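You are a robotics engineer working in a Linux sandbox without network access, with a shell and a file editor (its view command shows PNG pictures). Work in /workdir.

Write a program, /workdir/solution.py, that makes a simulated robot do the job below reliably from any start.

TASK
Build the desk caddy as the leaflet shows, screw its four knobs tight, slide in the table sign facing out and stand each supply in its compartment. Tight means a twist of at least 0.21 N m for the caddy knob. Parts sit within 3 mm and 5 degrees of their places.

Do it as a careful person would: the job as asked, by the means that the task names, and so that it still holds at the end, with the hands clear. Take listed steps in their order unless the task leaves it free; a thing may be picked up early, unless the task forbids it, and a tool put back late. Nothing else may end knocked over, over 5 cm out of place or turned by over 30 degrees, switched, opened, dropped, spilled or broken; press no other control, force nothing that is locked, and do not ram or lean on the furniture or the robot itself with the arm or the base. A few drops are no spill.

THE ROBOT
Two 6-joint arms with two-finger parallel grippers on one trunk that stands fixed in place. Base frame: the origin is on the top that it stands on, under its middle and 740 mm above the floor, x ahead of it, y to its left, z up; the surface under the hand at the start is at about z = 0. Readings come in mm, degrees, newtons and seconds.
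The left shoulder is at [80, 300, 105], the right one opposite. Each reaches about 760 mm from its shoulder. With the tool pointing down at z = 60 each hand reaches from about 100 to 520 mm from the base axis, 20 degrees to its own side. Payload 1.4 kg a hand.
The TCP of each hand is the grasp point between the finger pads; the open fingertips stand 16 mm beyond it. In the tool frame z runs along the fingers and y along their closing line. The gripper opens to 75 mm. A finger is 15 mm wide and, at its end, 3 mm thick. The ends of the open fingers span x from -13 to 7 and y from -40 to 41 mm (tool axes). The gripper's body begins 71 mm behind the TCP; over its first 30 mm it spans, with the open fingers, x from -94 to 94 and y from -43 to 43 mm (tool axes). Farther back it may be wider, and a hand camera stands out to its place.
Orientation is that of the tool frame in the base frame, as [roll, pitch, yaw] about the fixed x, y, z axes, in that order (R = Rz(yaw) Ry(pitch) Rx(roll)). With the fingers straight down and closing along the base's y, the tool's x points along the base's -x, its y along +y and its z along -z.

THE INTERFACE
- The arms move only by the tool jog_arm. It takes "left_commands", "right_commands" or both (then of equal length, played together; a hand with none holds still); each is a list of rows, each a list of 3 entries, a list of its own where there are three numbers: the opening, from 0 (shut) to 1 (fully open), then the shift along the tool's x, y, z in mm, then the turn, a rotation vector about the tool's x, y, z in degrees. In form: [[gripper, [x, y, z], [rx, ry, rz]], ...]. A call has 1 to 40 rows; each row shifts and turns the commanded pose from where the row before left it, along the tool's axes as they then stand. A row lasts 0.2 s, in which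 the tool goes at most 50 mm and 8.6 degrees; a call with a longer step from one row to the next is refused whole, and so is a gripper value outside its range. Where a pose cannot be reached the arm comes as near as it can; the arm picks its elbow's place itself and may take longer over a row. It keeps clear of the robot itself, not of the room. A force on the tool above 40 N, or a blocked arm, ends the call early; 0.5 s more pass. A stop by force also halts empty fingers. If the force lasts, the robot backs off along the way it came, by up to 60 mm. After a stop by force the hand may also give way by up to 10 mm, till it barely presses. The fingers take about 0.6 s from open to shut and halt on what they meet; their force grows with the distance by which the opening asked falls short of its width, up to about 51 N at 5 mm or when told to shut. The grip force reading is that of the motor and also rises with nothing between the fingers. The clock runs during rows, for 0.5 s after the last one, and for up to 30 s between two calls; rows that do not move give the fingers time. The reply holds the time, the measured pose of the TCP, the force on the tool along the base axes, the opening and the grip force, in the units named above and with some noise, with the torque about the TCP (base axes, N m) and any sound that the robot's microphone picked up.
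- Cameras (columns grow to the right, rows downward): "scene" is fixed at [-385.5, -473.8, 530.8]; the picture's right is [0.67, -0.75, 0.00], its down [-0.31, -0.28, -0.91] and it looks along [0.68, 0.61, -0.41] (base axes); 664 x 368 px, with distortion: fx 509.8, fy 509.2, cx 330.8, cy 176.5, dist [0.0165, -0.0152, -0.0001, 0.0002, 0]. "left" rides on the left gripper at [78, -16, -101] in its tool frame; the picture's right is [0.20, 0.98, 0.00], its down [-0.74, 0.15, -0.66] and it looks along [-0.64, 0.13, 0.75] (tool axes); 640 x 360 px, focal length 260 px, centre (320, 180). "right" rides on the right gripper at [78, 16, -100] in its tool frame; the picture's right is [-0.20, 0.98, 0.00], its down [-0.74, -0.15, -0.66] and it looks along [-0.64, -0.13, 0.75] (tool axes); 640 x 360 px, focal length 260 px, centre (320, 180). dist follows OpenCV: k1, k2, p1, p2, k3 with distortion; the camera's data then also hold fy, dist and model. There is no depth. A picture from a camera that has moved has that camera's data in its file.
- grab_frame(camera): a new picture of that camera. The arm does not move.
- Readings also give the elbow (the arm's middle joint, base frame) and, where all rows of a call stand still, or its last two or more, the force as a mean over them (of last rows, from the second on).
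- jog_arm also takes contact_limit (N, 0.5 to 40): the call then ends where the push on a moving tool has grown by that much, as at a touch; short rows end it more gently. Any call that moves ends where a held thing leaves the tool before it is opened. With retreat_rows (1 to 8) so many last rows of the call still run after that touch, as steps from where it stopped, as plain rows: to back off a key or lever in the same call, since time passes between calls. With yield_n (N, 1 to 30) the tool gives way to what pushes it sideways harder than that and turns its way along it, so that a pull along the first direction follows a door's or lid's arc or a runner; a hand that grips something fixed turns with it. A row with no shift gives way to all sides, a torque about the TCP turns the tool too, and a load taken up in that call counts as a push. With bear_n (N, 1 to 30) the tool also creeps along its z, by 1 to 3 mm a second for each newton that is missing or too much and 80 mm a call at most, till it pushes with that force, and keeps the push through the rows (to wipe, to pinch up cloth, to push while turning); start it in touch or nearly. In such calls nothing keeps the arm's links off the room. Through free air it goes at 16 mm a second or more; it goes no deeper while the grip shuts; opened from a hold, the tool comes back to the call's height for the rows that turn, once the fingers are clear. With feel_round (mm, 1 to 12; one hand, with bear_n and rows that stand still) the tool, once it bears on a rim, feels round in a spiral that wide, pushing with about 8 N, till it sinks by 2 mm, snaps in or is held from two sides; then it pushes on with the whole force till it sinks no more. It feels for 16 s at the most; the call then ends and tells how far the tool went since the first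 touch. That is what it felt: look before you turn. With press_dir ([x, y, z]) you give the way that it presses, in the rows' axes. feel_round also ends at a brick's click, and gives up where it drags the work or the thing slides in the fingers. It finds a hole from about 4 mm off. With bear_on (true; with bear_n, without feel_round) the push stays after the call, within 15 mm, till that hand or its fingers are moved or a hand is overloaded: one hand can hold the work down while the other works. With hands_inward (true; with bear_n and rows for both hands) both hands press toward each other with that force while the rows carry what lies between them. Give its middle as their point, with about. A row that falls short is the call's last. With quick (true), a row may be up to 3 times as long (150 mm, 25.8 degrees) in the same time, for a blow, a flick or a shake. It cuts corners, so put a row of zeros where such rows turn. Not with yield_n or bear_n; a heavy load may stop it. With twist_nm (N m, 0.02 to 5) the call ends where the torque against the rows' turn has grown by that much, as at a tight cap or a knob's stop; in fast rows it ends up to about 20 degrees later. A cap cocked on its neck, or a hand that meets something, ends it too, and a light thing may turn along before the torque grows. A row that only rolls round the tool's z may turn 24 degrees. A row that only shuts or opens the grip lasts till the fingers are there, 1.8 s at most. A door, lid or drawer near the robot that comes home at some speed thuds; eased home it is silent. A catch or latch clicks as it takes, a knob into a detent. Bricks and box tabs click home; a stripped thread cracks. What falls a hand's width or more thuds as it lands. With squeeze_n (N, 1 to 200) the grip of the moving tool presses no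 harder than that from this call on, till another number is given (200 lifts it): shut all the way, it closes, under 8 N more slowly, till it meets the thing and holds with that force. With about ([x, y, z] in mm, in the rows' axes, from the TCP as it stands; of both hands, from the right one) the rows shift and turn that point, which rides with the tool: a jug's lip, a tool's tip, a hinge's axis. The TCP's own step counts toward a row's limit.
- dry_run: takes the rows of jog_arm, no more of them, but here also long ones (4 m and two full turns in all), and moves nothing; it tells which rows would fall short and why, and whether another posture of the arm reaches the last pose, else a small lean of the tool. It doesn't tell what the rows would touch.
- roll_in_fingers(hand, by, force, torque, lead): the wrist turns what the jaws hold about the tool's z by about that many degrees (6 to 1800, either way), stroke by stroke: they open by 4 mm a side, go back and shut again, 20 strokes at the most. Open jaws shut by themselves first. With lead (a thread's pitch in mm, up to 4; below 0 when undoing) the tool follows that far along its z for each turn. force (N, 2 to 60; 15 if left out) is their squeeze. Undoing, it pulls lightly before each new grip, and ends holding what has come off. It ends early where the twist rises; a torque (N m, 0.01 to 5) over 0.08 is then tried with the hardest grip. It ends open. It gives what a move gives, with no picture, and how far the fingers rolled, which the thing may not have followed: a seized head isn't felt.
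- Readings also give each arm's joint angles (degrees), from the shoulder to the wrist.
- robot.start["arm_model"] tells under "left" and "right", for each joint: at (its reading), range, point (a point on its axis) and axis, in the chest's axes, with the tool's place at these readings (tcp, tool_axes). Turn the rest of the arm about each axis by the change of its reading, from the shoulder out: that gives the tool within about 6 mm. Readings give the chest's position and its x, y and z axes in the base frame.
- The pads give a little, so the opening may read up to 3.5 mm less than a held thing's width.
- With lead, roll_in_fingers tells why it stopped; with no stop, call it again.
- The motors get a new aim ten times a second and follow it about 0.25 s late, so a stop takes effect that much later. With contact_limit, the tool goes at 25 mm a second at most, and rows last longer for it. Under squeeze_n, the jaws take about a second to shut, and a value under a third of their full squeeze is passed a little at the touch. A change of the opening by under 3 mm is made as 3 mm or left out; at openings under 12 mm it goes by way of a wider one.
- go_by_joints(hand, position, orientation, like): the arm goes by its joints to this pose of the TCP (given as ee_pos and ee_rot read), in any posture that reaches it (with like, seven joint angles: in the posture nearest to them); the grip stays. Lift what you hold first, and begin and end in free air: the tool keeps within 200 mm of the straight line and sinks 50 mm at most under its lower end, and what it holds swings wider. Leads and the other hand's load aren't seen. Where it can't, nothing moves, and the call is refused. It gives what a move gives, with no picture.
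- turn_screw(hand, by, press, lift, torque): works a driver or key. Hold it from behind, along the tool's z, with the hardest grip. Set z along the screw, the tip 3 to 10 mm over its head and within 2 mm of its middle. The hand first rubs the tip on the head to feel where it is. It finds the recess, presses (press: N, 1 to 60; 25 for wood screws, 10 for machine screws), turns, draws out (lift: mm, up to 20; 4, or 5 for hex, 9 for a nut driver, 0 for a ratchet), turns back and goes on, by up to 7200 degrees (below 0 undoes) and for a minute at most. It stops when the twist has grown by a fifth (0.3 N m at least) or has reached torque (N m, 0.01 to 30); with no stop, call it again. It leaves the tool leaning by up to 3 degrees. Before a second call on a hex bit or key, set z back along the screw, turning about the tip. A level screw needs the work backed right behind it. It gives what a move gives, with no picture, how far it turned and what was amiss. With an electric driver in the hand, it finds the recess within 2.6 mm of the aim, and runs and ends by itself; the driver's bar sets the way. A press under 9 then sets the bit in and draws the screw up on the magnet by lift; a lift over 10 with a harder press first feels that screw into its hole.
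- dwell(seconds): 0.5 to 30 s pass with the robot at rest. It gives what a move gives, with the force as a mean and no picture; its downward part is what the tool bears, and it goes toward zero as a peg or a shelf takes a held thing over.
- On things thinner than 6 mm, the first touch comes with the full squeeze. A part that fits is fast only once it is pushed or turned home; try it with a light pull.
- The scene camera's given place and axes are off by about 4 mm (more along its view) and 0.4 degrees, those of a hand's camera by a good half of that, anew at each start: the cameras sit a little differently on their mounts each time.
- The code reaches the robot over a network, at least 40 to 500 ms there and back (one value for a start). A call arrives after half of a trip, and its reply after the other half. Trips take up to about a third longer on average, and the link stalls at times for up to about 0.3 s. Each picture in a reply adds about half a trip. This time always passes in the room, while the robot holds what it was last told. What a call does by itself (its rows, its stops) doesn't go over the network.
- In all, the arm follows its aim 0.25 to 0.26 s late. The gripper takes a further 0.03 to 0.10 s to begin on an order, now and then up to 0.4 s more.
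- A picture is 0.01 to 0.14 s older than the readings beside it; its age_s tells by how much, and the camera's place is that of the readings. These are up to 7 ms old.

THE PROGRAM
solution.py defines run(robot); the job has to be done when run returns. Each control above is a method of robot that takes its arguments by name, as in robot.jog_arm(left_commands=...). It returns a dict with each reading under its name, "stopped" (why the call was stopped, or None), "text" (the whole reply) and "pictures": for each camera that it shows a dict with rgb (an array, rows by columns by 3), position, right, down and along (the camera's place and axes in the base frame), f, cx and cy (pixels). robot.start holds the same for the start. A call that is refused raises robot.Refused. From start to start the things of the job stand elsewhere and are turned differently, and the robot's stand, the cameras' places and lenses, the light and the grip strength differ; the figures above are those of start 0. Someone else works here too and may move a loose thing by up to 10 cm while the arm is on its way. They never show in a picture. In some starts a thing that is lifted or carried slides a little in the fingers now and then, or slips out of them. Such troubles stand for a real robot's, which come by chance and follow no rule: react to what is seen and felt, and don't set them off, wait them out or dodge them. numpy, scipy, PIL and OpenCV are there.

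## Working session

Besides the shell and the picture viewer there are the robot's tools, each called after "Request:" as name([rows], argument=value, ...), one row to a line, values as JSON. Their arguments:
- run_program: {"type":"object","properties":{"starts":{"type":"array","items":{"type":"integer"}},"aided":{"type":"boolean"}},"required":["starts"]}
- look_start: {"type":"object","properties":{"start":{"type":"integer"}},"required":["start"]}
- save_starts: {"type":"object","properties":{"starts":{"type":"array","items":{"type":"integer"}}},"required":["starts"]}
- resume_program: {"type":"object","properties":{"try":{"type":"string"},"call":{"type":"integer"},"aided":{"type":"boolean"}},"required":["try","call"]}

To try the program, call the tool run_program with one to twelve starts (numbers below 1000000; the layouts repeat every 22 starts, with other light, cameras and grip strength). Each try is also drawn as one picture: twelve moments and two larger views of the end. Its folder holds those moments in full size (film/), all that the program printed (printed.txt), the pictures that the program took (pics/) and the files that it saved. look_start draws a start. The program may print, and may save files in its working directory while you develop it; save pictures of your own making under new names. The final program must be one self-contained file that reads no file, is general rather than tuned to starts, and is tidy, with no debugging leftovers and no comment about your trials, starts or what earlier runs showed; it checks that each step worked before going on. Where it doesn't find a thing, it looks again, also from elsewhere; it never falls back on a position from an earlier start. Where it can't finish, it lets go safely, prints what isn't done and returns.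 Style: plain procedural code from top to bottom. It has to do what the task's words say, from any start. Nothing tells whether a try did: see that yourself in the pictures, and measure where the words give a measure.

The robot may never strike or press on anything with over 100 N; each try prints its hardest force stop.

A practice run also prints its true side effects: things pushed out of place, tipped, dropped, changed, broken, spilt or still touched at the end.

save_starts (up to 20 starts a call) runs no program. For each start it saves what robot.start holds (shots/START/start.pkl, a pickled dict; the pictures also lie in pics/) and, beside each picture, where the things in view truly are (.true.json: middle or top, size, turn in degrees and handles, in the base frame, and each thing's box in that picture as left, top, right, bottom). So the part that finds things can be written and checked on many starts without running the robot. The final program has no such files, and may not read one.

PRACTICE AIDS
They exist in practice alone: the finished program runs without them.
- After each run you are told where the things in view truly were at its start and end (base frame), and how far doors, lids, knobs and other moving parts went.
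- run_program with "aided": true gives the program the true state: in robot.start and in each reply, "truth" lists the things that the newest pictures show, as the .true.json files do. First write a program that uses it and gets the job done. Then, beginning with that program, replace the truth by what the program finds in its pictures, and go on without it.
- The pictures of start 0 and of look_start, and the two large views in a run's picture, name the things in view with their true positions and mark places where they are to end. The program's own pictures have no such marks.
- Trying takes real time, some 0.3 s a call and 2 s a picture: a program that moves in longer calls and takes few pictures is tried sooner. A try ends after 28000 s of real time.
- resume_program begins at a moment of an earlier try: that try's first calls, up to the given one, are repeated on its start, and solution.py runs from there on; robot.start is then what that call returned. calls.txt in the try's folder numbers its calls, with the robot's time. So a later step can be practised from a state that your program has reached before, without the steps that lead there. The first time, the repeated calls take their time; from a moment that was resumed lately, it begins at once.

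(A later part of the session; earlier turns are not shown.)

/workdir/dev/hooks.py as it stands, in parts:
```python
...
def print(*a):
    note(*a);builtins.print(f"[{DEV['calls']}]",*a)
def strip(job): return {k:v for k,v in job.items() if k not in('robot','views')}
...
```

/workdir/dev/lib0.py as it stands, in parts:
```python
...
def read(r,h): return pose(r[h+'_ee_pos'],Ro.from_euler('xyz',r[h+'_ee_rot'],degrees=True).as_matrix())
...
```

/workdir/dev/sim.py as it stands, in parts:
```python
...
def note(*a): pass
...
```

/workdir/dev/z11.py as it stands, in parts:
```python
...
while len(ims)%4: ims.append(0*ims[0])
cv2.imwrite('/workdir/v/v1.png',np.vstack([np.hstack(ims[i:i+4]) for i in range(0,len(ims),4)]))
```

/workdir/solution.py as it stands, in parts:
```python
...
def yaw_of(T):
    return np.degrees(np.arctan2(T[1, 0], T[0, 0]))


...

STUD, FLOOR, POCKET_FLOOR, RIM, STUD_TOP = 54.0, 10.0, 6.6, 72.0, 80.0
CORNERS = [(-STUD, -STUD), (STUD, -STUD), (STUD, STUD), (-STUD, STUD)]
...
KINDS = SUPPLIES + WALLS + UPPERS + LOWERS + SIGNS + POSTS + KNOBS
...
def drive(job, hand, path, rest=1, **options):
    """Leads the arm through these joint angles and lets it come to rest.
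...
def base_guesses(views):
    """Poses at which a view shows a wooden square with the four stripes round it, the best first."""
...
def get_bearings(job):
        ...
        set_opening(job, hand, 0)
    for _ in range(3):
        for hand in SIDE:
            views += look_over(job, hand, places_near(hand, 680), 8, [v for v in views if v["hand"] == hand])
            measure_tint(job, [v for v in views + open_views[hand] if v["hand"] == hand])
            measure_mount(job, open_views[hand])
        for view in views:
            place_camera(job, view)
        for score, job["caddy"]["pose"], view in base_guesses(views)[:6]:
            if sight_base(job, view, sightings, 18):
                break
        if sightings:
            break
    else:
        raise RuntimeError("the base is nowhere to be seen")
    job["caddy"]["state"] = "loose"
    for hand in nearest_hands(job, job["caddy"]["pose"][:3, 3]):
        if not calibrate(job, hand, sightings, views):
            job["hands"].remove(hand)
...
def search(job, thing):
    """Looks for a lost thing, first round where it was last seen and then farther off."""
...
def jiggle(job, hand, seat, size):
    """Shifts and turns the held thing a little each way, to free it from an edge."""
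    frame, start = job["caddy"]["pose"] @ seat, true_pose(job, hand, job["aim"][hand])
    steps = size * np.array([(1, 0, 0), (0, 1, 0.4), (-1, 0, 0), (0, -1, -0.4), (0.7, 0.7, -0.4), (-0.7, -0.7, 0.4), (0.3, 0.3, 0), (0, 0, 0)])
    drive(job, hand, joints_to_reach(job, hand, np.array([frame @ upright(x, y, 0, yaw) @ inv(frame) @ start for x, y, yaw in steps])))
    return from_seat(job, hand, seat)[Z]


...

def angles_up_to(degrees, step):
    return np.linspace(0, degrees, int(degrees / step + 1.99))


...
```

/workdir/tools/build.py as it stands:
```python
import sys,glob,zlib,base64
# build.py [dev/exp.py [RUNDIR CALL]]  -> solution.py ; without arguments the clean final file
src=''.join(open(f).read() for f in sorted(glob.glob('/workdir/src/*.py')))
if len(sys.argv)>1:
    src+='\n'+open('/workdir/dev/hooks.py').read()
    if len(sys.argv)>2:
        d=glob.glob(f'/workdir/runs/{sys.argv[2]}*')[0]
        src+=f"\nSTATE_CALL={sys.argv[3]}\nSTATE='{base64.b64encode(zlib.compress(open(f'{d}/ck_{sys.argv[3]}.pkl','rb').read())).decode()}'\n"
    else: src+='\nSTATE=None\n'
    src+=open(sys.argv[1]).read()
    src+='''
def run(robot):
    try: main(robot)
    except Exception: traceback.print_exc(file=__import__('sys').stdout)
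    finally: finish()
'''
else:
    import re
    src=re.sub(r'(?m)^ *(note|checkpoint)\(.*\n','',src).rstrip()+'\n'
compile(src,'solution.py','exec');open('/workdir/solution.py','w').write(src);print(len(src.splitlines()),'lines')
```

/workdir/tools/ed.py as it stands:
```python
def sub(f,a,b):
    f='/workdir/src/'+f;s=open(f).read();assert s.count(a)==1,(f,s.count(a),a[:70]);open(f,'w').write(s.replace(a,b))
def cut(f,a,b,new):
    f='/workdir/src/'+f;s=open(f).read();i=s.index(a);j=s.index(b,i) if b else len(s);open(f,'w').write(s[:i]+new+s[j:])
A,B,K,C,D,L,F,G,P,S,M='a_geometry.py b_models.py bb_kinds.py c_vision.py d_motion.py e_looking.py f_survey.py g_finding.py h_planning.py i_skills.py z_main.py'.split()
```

View /workdir/runs/058_start496/film.png

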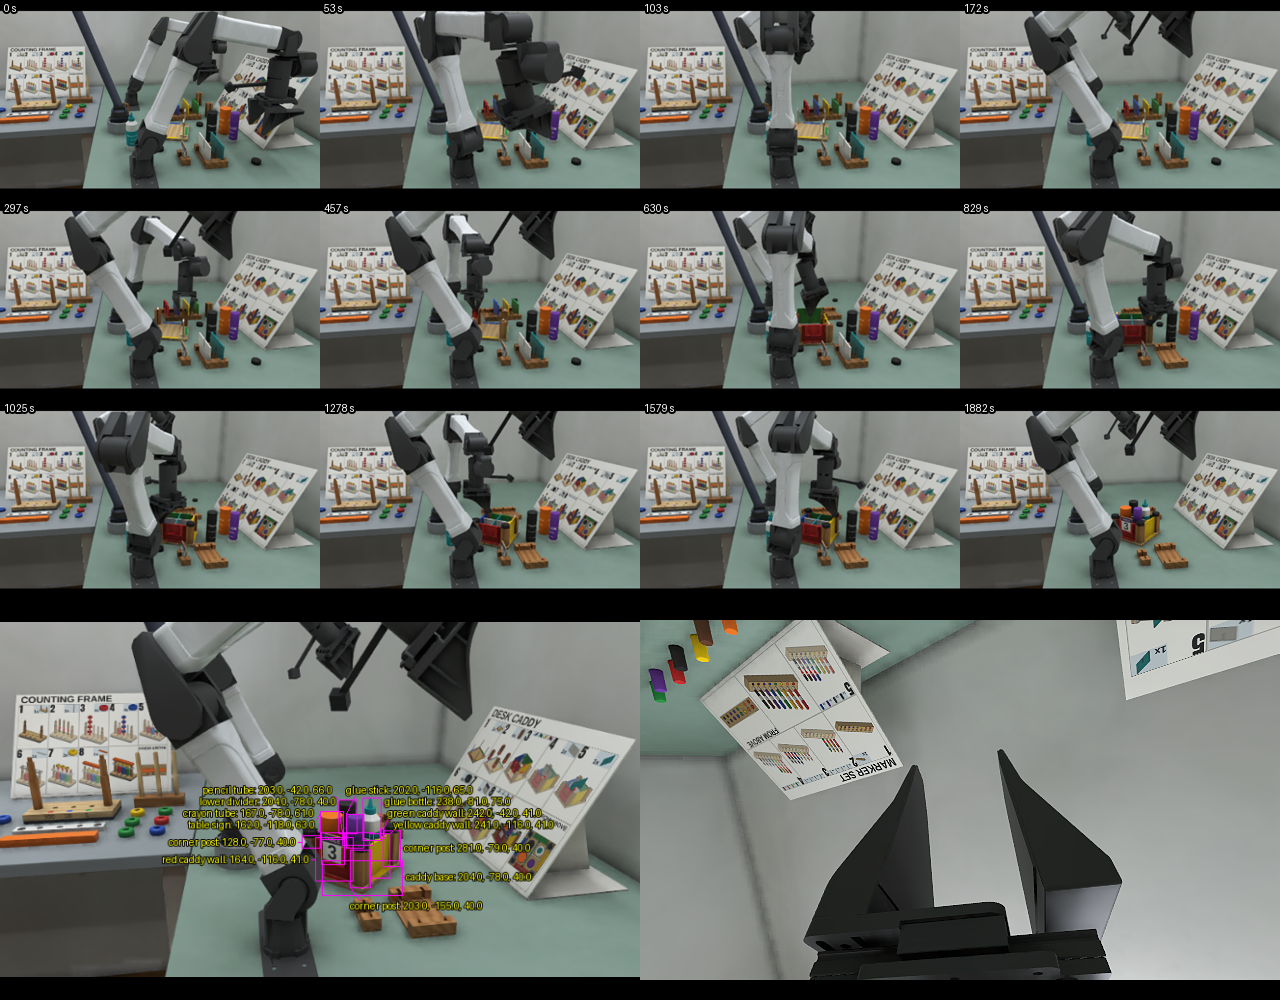

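```bash
cd /workdir && cat > tools/ends.py <<'EOF'
import cv2,glob,sys,re,numpy as np
# ends.py PREFIX : the last hand-camera picture of each run, upright
ims=[]
for d in sorted(glob.glob(f'/workdir/runs/{sys.argv[1]}*')):
    P=sorted([p for p in glob.glob(d+'/pics/*') if re.search(r'(left|right)\.(png|jpg)$',p)],key=lambda p:int(re.findall(r'\d+',p.split('/')[-1])[0]))
    if not P: print(d,'no pictures');continue
    im=cv2.imread(P[-int(sys.argv[2]) if len(sys.argv)>2 else -1])[::-1,::-1].copy();print(d,len(P),P[-1].split('/')[-1])
    cv2.putText(im,d.split('/')[-1],(5,20),0,.6,(0,0,255),2);ims.append(cv2.resize(im,(640,360)))
while len(ims)%3: ims.append(ims[0]*0)
cv2.imwrite('/workdir/v/v1.png',np.vstack([np.hstack(ims[i:i+3]) for i in range(0,len(ims),3)]))
EOF
python3 tools/ends.py 058; python3 tools/build.py; awk 'length>140{print FILENAME": "FNR": "length}' solution.py; grep -n "note(\|checkpoint\|open(\|pickle\|truth\|import" solution.py
```

```text
/workdir/runs/058_start496 302 1291_left.png
/workdir/runs/058_start497 298 1332_right.png
/workdir/runs/058_start498 342 1458_right.png
/workdir/runs/058_start499 281 1227_right.png
/workdir/runs/058_start500 343 1427_right.png
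/workdir/runs/058_start501 367 1607_right.png
/workdir/runs/058_start504 321 1409_right.png
/workdir/runs/058_start517 301 1296_left.png
2451 lines
solution.py: 2122: 143
6:import cv2
7:import numpy as np
8:from scipy import ndimage
9:from scipy.optimize import least_squares
10:from scipy.spatial import ConvexHull, KDTree
11:from scipy.spatial.transform import Rotation
```

View /workdir/v/v1.png

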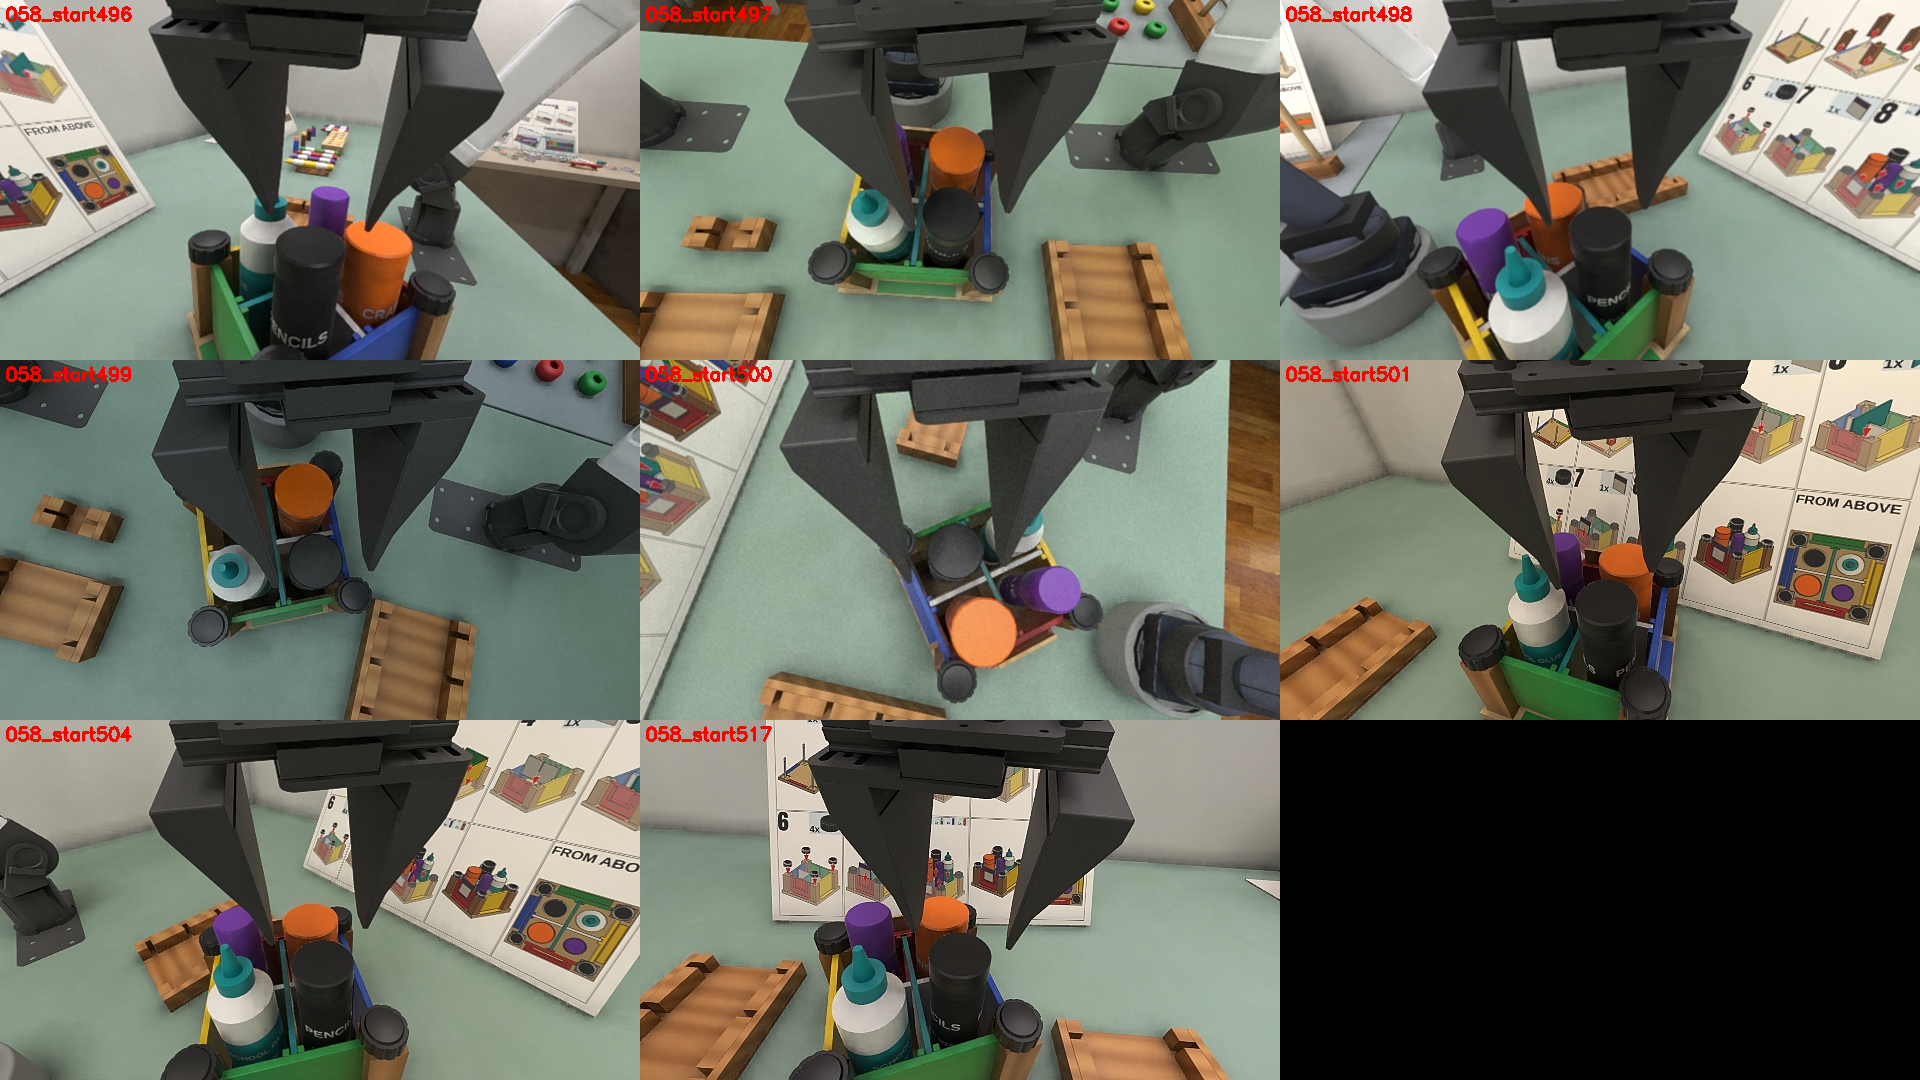

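```bash
cd /workdir && cat > /tmp/e4.py <<'EOF'
exec(open('/workdir/tools/ed.py').read())
sub(S,'''    steps = size * np.array([(1, 0, 0), (0, 1, 0.4), (-1, 0, 0), (0, -1, -0.4), (0.7, 0.7, -0.4), (-0.7, -0.7, 0.4), (0.3, 0.3, 0), (0, 0, 0)])
''','''    steps = size * np.array([(1, 0, 0), (0, 1, 0.4), (-1, 0, 0), (0, -1, -0.4),
                             (0.7, 0.7, -0.4), (-0.7, -0.7, 0.4), (0.3, 0.3, 0), (0, 0, 0)])
''')
EOF
python3 /tmp/e4.py; python3 tools/build.py; python3 - <<'EOF'
import ast,builtins,re,collections
src=open('/workdir/solution.py').read();T=ast.parse(src)
loads=collections.Counter(n.id for n in ast.walk(T) if isinstance(n,ast.Name) and isinstance(n.ctx,ast.Load))
top=[]
for n in T.body:
    if isinstance(n,ast.FunctionDef): top.append(n.name)
    elif isinstance(n,ast.Assign): top+=[m.id for t in n.targets for m in ast.walk(t) if isinstance(m,ast.Name)]
    elif isinstance(n,(ast.Import,ast.ImportFrom)): top+=[a.asname or a.name for a in n.names]
print('unused top',[t for t in top if not loads[t]],'twice',[t for t,c in collections.Counter(top).items() if c>1])
for f in [n for n in T.body if isinstance(n,ast.FunctionDef)]:
    st={m.id for m in ast.walk(f) if isinstance(m,ast.Name) and isinstance(m.ctx,ast.Store)}|{a.arg for m in ast.walk(f) if isinstance(m,ast.arguments) for a in m.args+[x for x in (m.vararg,m.kwarg) if x]}|{m.name for m in ast.walk(f) if isinstance(m,(ast.FunctionDef,ast.ExceptHandler)) and m is not f and m.name}
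    ld={m.id for m in ast.walk(f) if isinstance(m,ast.Name) and isinstance(m.ctx,ast.Load)}
    if st-ld-{'_'}: print(f.name,'unused',st-ld-{'_'})
    u=ld-st-set(top)-set(dir(builtins))
    if u: print(f.name,'UNDEFINED',u)
print([i+1 for i,l in enumerate(src.split('\n')) if len(l)>140 or l!=l.rstrip()], len(re.findall(r'\n\n\n\n',src)))
print([l for l in src.split('\n') if l.strip().startswith('#') and '-----' not in l])
print([l.strip() for l in src.split('\n') if 'print(' in l])
EOF
grep -n -B2 -A2 "grown" solution.py
```

```text
2452 lines
unused top ['STUD_TOP', 'run'] twice ['RED', 'WALL']
get_bearings unused {'score'}
[] 0
[]
['print("Trouble:", trouble)', 'print("Not done: " + ", ".join(left) if left else "The caddy is built and filled.")']
2250-    if allowed.mean() < 0.5:
2251-        raise RuntimeError("the hand has no room to turn the knob")
2252:    grown = drive(job, hand, path[allowed], **options)
2253:    return grown
2254-
2255-
```

```bash
cd /workdir && cat > /tmp/e5.py <<'EOF'
exec(open('/workdir/tools/ed.py').read())
sub(B,'STUD, FLOOR, POCKET_FLOOR, RIM, STUD_TOP = 54.0, 10.0, 6.6, 72.0, 80.0','STUD, FLOOR, POCKET_FLOOR, RIM = 54.0, 10.0, 6.6, 72.0')
sub(F,'''        for score, job["caddy"]["pose"], view in base_guesses(views)[:6]:
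            note("base guess", score, job["caddy"]["pose"][:2, 3], yaw_of(job["caddy"]["pose"]))
''','''        for _, job["caddy"]["pose"], view in base_guesses(views)[:6]:
''')
cut(S,'    grown = drive(job, hand, path[allowed], **options)','def angles_up_to(','''    return drive(job, hand, path[allowed], **options)


''')
EOF
python3 /tmp/e5.py; python3 tools/build.py; cp -r src src_059; cp solution.py final_059.py; grep -n -A9 "^def turn_round" solution.py | cut -c1-140; grep -n -B12 -A4 "base_guesses(views)\[:6\]" solution.py; python3 -c "
exec(open('/workdir/solution.py').read());print(len(KINDS))"
```

```text
2451 lines
2245:def turn_round(job, hand, start, angles, force=0, middle=np.zeros(3), **options):
2246-    """Turns the aim from start through these clockwise angles round a point of the tool; tells whether a twist ended that."""
2247-    axis = pose(apply(start, middle))
2248-    path = pressing(job, hand, axis @ pose(R=spin(Z, -angles)) @ inv(axis) @ start, force)
2249-    allowed = np.minimum.accumulate(may_take(hand, path, job["reading"][hand + "_gripper_width"], 2, 4))
2250-    if allowed.mean() < 0.5:
2251-        raise RuntimeError("the hand has no room to turn the knob")
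2252-    return drive(job, hand, path[allowed], **options)
2253-
2254-
1388-        set_opening(job, hand, 75)
1389-        open_views[hand] = [look(job, hand)]
1390-        park(job, hand)
1391-        open_views[hand].append(look(job, hand))
1392-        set_opening(job, hand, 0)
1393-    for _ in range(3):
1394-        for hand in SIDE:
1395-            views += look_over(job, hand, places_near(hand, 680), 8, [v for v in views if v["hand"] == hand])
1396-            measure_tint(job, [v for v in views + open_views[hand] if v["hand"] == hand])
1397-            measure_mount(job, open_views[hand])
1398-        for view in views:
1399-            place_camera(job, view)
1400:        for _, job["caddy"]["pose"], view in base_guesses(views)[:6]:
1401-            if sight_base(job, view, sightings, 18):
1402-                break
1403-        if sightings:
1404-            break
13
```

Request:
run_program(starts=[528,529,531,533,535,537,546])

```text
start 528: the program ran to its end; ended at 1924 s after 1178 calls; force stops 0; side effects: none; picture: runs/059_start528/film.png
truly, at the start (base frame, mm): caddy base middle [263.0, 215.0, 40.0], turned 87.0 degrees; corner post middle [234.0, 522.0, 33.0], turned 33.0 degrees; corner post middle [325.0, 504.0, 33.0], turned 103.0 degrees; corner post middle [297.0, 580.0, 33.0], turned -103.0 degrees; corner post middle [320.0, 632.0, 33.0], turned 33.0 degrees; red caddy wall middle [203.0, 405.0, 36.0], turned -90.0 degrees; yellow caddy wall middle [294.0, 405.0, 36.0], turned -90.0 degrees; green caddy wall middle [338.0, 405.0, 36.0], turned -90.0 degrees; blue caddy wall middle [250.0, 405.0, 36.0], turned -90.0 degrees; lower divider middle [255.0, 45.0, 35.0], turned -90.0 degrees; upper divider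 middle [295.0, 45.0, 35.0], turned -90.0 degrees; table sign middle [190.0, 45.0, 30.0], turned -90.0 degrees; crayon tube middle [364.0, 60.0, 51.0], turned 76.0 degrees; glue stick middle [125.0, -156.0, 55.0], turned -11.0 degrees; glue bottle middle [73.0, 125.0, 65.0], turned -99.0 degrees; pencil tube middle [219.0, -61.0, 56.0], turned 62.0 degrees
truly, at the end (base frame, mm): caddy base middle [281.0, 213.0, 40.0], turned -24.0 degrees; corner post middle [309.0, 142.0, 40.0], turned 66.0 degrees; corner post middle [209.0, 185.0, 40.0], turned -24.0 degrees; corner post middle [352.0, 241.0, 40.0], turned 156.0 degrees; corner post middle [253.0, 284.0, 40.0], turned -114.0 degrees; red caddy wall middle [259.0, 163.0, 41.0], turned -24.0 degrees; yellow caddy wall middle [329.0, 192.0, 41.0], turned 66.0 degrees; green caddy wall middle [302.0, 261.0, 41.0], turned 157.0 degrees; blue caddy wall middle [233.0, 234.0, 41.0], turned -114.0 degrees; lower divider middle [281.0, 213.0, 40.0], turned -23.0 degrees; upper divider middle [281.0, 213.0, 40.0], turned -114.0 degrees; table sign middle [257.0, 159.0, 63.0], turned -24.0 degrees; crayon tube middle [246.0, 201.0, 61.0], turned 54.0 degrees; glue stick middle [292.0, 180.0, 65.0], turned 11.0 degrees; glue bottle middle [312.0, 227.0, 75.0], turned -48.0 degrees; pencil tube middle [266.0, 247.0, 66.0], turned 98.0 degrees
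Trouble: the knob's thread has not caught
The caddy is built and filled.

start 529: the program ran to its end; ended at 1944 s after 1227 calls; force stops 0; side effects: none; picture: runs/059_start529/film.png
truly, at the start (base frame, mm): caddy base middle [253.0, -191.0, 40.0], turned -105.0 degrees; corner post middle [141.0, 173.0, 33.0], turned 91.0 degrees; corner post middle [245.0, 131.0, 33.0], turned 111.0 degrees; corner post middle [347.0, -75.0, 33.0], turned 108.0 degrees; red caddy wall middle [203.0, 5.0, 36.0], turned -90.0 degrees; yellow caddy wall middle [294.0, 5.0, 36.0], turned -90.0 degrees; green caddy wall middle [338.0, 5.0, 36.0], turned -90.0 degrees; blue caddy wall middle [250.0, 5.0, 36.0], turned -90.0 degrees; lower divider middle [255.0, -355.0, 35.0], turned -90.0 degrees; upper divider middle [295.0, -355.0, 35.0], turned -90.0 degrees; table sign middle [190.0, -355.0, 30.0], turned -90.0 degrees; crayon tube middle [168.0, -454.0, 51.0], turned 129.0 degrees; glue stick middle [374.0, -379.0, 55.0], turned -103.0 degrees; glue bottle middle [100.0, -418.0, 65.0], turned -37.0 degrees; pencil tube middle [456.0, -368.0, 56.0], turned 81.0 degrees; caddy knob middle [374.0, -247.0, 7.0], turned -61.0 degrees
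truly, at the end (base frame, mm): caddy base middle [280.0, -176.0, 40.0], turned 67.0 degrees; corner post middle [308.0, -247.0, 40.0], turned 68.0 degrees; corner post middle [351.0, -148.0, 40.0], turned 157.0 degrees; corner post middle [209.0, -205.0, 40.0], turned -23.0 degrees; corner post middle [251.0, -105.0, 40.0], turned -113.0 degrees; red caddy wall middle [330.0, -198.0, 41.0], turned 67.0 degrees; yellow caddy wall middle [300.0, -128.0, 41.0], turned 157.0 degrees; green caddy wall middle [232.0, -155.0, 41.0], turned -113.0 degrees; blue caddy wall middle [259.0, -224.0, 41.0], turned -23.0 degrees; lower divider middle [280.0, -176.0, 40.0], turned 67.0 degrees; upper divider middle [280.0, -176.0, 40.0], turned -23.0 degrees; crayon tube middle [292.0, -212.0, 61.0], turned -104.0 degrees; glue stick middle [311.0, -166.0, 65.0], turned -52.0 degrees; glue bottle middle [266.0, -145.0, 75.0], turned 150.0 degrees; pencil tube middle [245.0, -189.0, 66.0], turned 103.0 degrees; caddy knob middle [209.0, -204.0, 80.0], turned -96.0 degrees
Trouble: the knob's thread has not caught
The caddy is built and filled.

start 531: the program ran to its end; ended at 2324 s after 1210 calls; force stops 0; side effects: none; picture: runs/059_start531/film.png
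truly, at the start (base frame, mm): caddy base middle [230.0, 215.0, 40.0], turned 142.0 degrees; corner post middle [251.0, 546.0, 33.0], turned -113.0 degrees; corner post middle [160.0, 550.0, 33.0], turned -127.0 degrees; corner post middle [396.0, 527.0, 33.0], turned -14.0 degrees; red caddy wall middle [203.0, 405.0, 36.0], turned -90.0 degrees; yellow caddy wall middle [294.0, 405.0, 36.0], turned -90.0 degrees; green caddy wall middle [338.0, 405.0, 36.0], turned -90.0 degrees; blue caddy wall middle [250.0, 405.0, 36.0], turned -90.0 degrees; lower divider middle [255.0, 45.0, 35.0], turned -90.0 degrees; upper divider middle [295.0, 45.0, 35.0], turned -90.0 degrees; table sign middle [190.0, 45.0, 30.0], turned -90.0 degrees; crayon tube middle [80.0, 63.0, 51.0], turned 169.0 degrees; glue stick middle [576.0, -25.0, 55.0], turned 123.0 degrees; glue bottle middle [-1.0, 152.0, 65.0], turned -177.0 degrees; pencil tube middle [391.0, -231.0, 56.0], turned -7.0 degrees; caddy knob middle [364.0, 20.0, 7.0], turned -174.0 degrees
truly, at the end (base frame, mm): caddy base middle [260.0, 209.0, 40.0], turned -165.0 degrees; corner post middle [222.0, 143.0, 40.0], turned 15.0 degrees; corner post middle [298.0, 276.0, 40.0], turned -165.0 degrees; corner post middle [327.0, 171.0, 40.0], turned 105.0 degrees; corner post middle [194.0, 247.0, 40.0], turned -75.0 degrees; red caddy wall middle [245.0, 263.0, 41.0], turned -165.0 degrees; yellow caddy wall middle [210.0, 195.0, 41.0], turned -75.0 degrees; green caddy wall middle [274.0, 159.0, 41.0], turned 15.0 degrees; blue caddy wall middle [310.0, 223.0, 41.0], turned 105.0 degrees; lower divider middle [260.0, 209.0, 40.0], turned 15.0 degrees; upper divider middle [260.0, 209.0, 40.0], turned -75.0 degrees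; table sign middle [244.0, 266.0, 63.0], turned -165.0 degrees; crayon tube middle [279.0, 237.0, 61.0], turned -87.0 degrees; glue bottle middle [243.0, 176.0, 75.0], turned 2.0 degrees; pencil tube middle [292.0, 190.0, 66.0], turned -127.0 degrees; caddy knob middle [298.0, 276.0, 80.0], turned 31.0 degrees
The caddy is built and filled.

start 533: the program ran to its end; ended at 2046 s after 1209 calls; force stops 0; side effects: none; picture: runs/059_start533/film.png
truly, at the start (base frame, mm): caddy base middle [262.0, 4.0, 40.0], turned -78.0 degrees; corner post middle [252.0, 331.0, 33.0], turned -177.0 degrees; corner post middle [448.0, 265.0, 33.0], turned -175.0 degrees; corner post middle [145.0, 286.0, 33.0], turned 81.0 degrees; red caddy wall middle [203.0, 205.0, 36.0], turned -90.0 degrees; yellow caddy wall middle [294.0, 205.0, 36.0], turned -90.0 degrees; green caddy wall middle [338.0, 205.0, 36.0], turned -90.0 degrees; blue caddy wall middle [250.0, 205.0, 36.0], turned -90.0 degrees; lower divider middle [255.0, -155.0, 35.0], turned -90.0 degrees; upper divider middle [295.0, -155.0, 35.0], turned -90.0 degrees; table sign middle [190.0, -155.0, 30.0], turned -90.0 degrees; crayon tube middle [255.0, -287.0, 51.0], turned 101.0 degrees; glue stick middle [364.0, -273.0, 55.0], turned -36.0 degrees; glue bottle middle [356.0, -170.0, 65.0], turned 73.0 degrees; pencil tube middle [122.0, -174.0, 56.0], turned -145.0 degrees; caddy knob middle [384.0, 32.0, 7.0], turned -163.0 degrees
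truly, at the end (base frame, mm): caddy base middle [291.0, 33.0, 40.0], turned -83.0 degrees; corner post middle [232.0, 81.0, 40.0], turned -82.0 degrees; corner post middle [339.0, 93.0, 40.0], turned -173.0 degrees; corner post middle [351.0, -14.0, 40.0], turned 96.0 degrees; corner post middle [244.0, -26.0, 40.0], turned 6.0 degrees; red caddy wall middle [237.0, 27.0, 41.0], turned -83.0 degrees; yellow caddy wall middle [297.0, -19.0, 41.0], turned 6.0 degrees; green caddy wall middle [343.0, 39.0, 41.0], turned 96.0 degrees; blue caddy wall middle [286.0, 85.0, 41.0], turned -174.0 degrees; lower divider middle [291.0, 33.0, 40.0], turned -84.0 degrees; upper divider middle [291.0, 34.0, 40.0], turned -173.0 degrees; table sign middle [234.0, 26.0, 63.0], turned -83.0 degrees; crayon tube middle [261.0, 52.0, 61.0], turned 77.0 degrees; glue stick middle [269.0, 3.0, 65.0], turned -30.0 degrees; glue bottle middle [317.0, 9.0, 75.0], turned 110.0 degrees; pencil tube middle [313.0, 61.0, 66.0], turned 12.0 degrees
The caddy is built and filled.

start 535: the program ran to its end; ended at 3216 s after 1862 calls; force stops 1, the hardest at 44 N; side effects: none; picture: runs/059_start535/film.png
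truly, at the start (base frame, mm): caddy base middle [260.0, -130.0, 40.0], turned -90.0 degrees; corner post middle [161.0, 170.0, 33.0], turned -154.0 degrees; corner post middle [232.0, 173.0, 33.0], turned -30.0 degrees; corner post middle [322.0, 215.0, 33.0], turned 123.0 degrees; corner post middle [270.0, 229.0, 33.0], turned -178.0 degrees; red caddy wall middle [203.0, 55.0, 36.0], turned -90.0 degrees; yellow caddy wall middle [294.0, 55.0, 36.0], turned -90.0 degrees; green caddy wall middle [338.0, 55.0, 36.0], turned -90.0 degrees; blue caddy wall middle [250.0, 55.0, 36.0], turned -90.0 degrees; lower divider middle [255.0, -305.0, 35.0], turned -90.0 degrees; upper divider middle [295.0, -305.0, 35.0], turned -90.0 degrees; table sign middle [190.0, -305.0, 30.0], turned -90.0 degrees; crayon tube middle [560.0, -423.0, 51.0], turned -29.0 degrees; glue stick middle [428.0, -300.0, 55.0], turned 145.0 degrees; glue bottle middle [96.0, -442.0, 65.0], turned 94.0 degrees; pencil tube middle [207.0, -447.0, 56.0], turned -55.0 degrees
truly, at the end (base frame, mm): caddy base middle [119.0, -83.0, 40.0], turned -170.0 degrees; corner post middle [163.0, -20.0, 40.0], turned -170.0 degrees; corner post middle [56.0, -39.0, 40.0], turned -80.0 degrees; corner post middle [74.0, -145.0, 40.0], turned 10.0 degrees; corner post middle [181.0, -127.0, 40.0], turned 100.0 degrees; red caddy wall middle [109.0, -29.0, 41.0], turned -170.0 degrees; yellow caddy wall middle [67.0, -92.0, 41.0], turned -80.0 degrees; green caddy wall middle [128.0, -134.0, 41.0], turned 10.0 degrees; blue caddy wall middle [170.0, -74.0, 41.0], turned 100.0 degrees; lower divider middle [119.0, -83.0, 40.0], turned -170.0 degrees; upper divider middle [119.0, -83.0, 40.0], turned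 -80.0 degrees; table sign middle [108.0, -26.0, 63.0], turned -170.0 degrees; crayon tube middle [139.0, -53.0, 61.0], turned 85.0 degrees; glue stick middle [89.0, -66.0, 65.0], turned -174.0 degrees; glue bottle middle [97.0, -114.0, 75.0], turned -106.0 degrees; pencil tube middle [147.0, -106.0, 66.0], turned 60.0 degrees
Trouble: stopped in row 5 (left hand): the arm was blocked
Trouble: stopped in row 35 (left hand): the force on the tool passed its limit at 44 N (the readings are from after the stop)
Trouble: something is in the hand's way
Trouble: the post does not go in
Trouble: something is in the hand's way
Trouble: something is in the hand's way
Trouble: something is in the hand's way
Trouble: something is in the hand's way
Trouble: something is in the hand's way
Trouble: something is in the hand's way
Trouble: something is in the hand's way
Trouble: the green wall does not go back into its rack
The caddy is built and filled.

start 537: the program ran to its end; ended at 1986 s after 1259 calls; force stops 0; side effects: none; picture: runs/059_start537/film.png
truly, at the start (base frame, mm): caddy base middle [197.0, 501.0, 40.0], turned 159.0 degrees; corner post middle [148.0, 627.0, 33.0], turned -105.0 degrees; corner post middle [461.0, 867.0, 33.0], turned -51.0 degrees; corner post middle [351.0, 494.0, 33.0], turned -29.0 degrees; corner post middle [40.0, 663.0, 33.0], turned -142.0 degrees; red caddy wall middle [203.0, 705.0, 36.0], turned -90.0 degrees; yellow caddy wall middle [294.0, 705.0, 36.0], turned -90.0 degrees; green caddy wall middle [338.0, 705.0, 36.0], turned -90.0 degrees; blue caddy wall middle [250.0, 705.0, 36.0], turned -90.0 degrees; lower divider middle [255.0, 345.0, 35.0], turned -90.0 degrees; upper divider middle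 [295.0, 345.0, 35.0], turned -90.0 degrees; table sign middle [190.0, 345.0, 30.0], turned -90.0 degrees; crayon tube middle [280.0, 151.0, 51.0], turned 113.0 degrees; glue stick middle [404.0, 523.0, 55.0], turned -158.0 degrees; glue bottle middle [388.0, 390.0, 65.0], turned 144.0 degrees; pencil tube middle [101.0, 101.0, 56.0], turned -159.0 degrees
truly, at the end (base frame, mm): caddy base middle [217.0, 488.0, 40.0], turned 172.0 degrees; corner post middle [172.0, 549.0, 40.0], turned -97.0 degrees; corner post middle [263.0, 427.0, 40.0], turned 82.0 degrees; corner post middle [156.0, 442.0, 40.0], turned -8.0 degrees; corner post middle [279.0, 534.0, 40.0], turned 172.0 degrees; red caddy wall middle [225.0, 543.0, 41.0], turned 172.0 degrees; yellow caddy wall middle [166.0, 495.0, 41.0], turned -98.0 degrees; green caddy wall middle [210.0, 437.0, 41.0], turned -8.0 degrees; blue caddy wall middle [269.0, 480.0, 41.0], turned 82.0 degrees; lower divider middle [218.0, 488.0, 40.0], turned 172.0 degrees; upper divider middle [218.0, 488.0, 40.0], turned 82.0 degrees; table sign middle [225.0, 546.0, 63.0], turned 172.0 degrees; crayon tube middle [243.0, 507.0, 61.0], turned 151.0 degrees; glue stick middle [195.0, 515.0, 65.0], turned 179.0 degrees; glue bottle middle [188.0, 466.0, 75.0], turned 152.0 degrees; pencil tube middle [236.0, 458.0, 66.0], turned 12.0 degrees
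Trouble: the post stands otherwise than it seemed
Trouble: the knob's thread has not caught
Trouble: the knob's thread has not caught
The caddy is built and filled.

start 546: the program ran to its end; ended at 2085 s after 1286 calls; force stops 0; side effects: none; picture: runs/059_start546/film.png
truly, at the start (base frame, mm): caddy base middle [172.0, 474.0, 40.0], turned 76.0 degrees; corner post middle [225.0, 902.0, 33.0], turned -171.0 degrees; corner post middle [94.0, 760.0, 33.0], turned -115.0 degrees; corner post middle [269.0, 785.0, 33.0], turned -16.0 degrees; corner post middle [70.0, 673.0, 33.0], turned -13.0 degrees; red caddy wall middle [153.0, 655.0, 36.0], turned -90.0 degrees; yellow caddy wall middle [244.0, 655.0, 36.0], turned -90.0 degrees; green caddy wall middle [288.0, 655.0, 36.0], turned -90.0 degrees; blue caddy wall middle [200.0, 655.0, 36.0], turned -90.0 degrees; lower divider middle [205.0, 295.0, 35.0], turned -90.0 degrees; upper divider middle [245.0, 295.0, 35.0], turned -90.0 degrees; table sign middle [140.0, 295.0, 30.0], turned -90.0 degrees; crayon tube middle [147.0, 199.0, 51.0], turned -133.0 degrees; glue stick middle [-47.0, 228.0, 55.0], turned -86.0 degrees; glue bottle middle [349.0, 240.0, 65.0], turned 155.0 degrees; pencil tube middle [280.0, 98.0, 56.0], turned 19.0 degrees
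truly, at the end (base frame, mm): caddy base middle [88.0, 515.0, 40.0], turned 137.0 degrees; corner post middle [165.0, 517.0, 40.0], turned 136.0 degrees; corner post middle [12.0, 512.0, 40.0], turned -43.0 degrees; corner post middle [91.0, 438.0, 40.0], turned 47.0 degrees; red caddy wall middle [126.0, 555.0, 41.0], turned 137.0 degrees; yellow caddy wall middle [50.0, 550.0, 41.0], turned -133.0 degrees; green caddy wall middle [53.0, 477.0, 41.0], turned -43.0 degrees; blue caddy wall middle [126.0, 479.0, 41.0], turned 47.0 degrees; lower divider middle [88.0, 514.0, 40.0], turned -44.0 degrees; upper divider middle [88.0, 514.0, 40.0], turned 47.0 degrees; table sign middle [128.0, 558.0, 63.0], turned 137.0 degrees; crayon tube middle [123.0, 514.0, 61.0], turned -40.0 degrees; glue stick middle [87.0, 549.0, 65.0], turned -159.0 degrees; glue bottle middle [53.0, 511.0, 75.0], turned -104.0 degrees; pencil tube middle [88.0, 474.0, 66.0], turned 155.0 degrees; caddy knob middle [86.0, 591.0, 80.0], turned 55.0 degrees
The caddy is built and filled.
```

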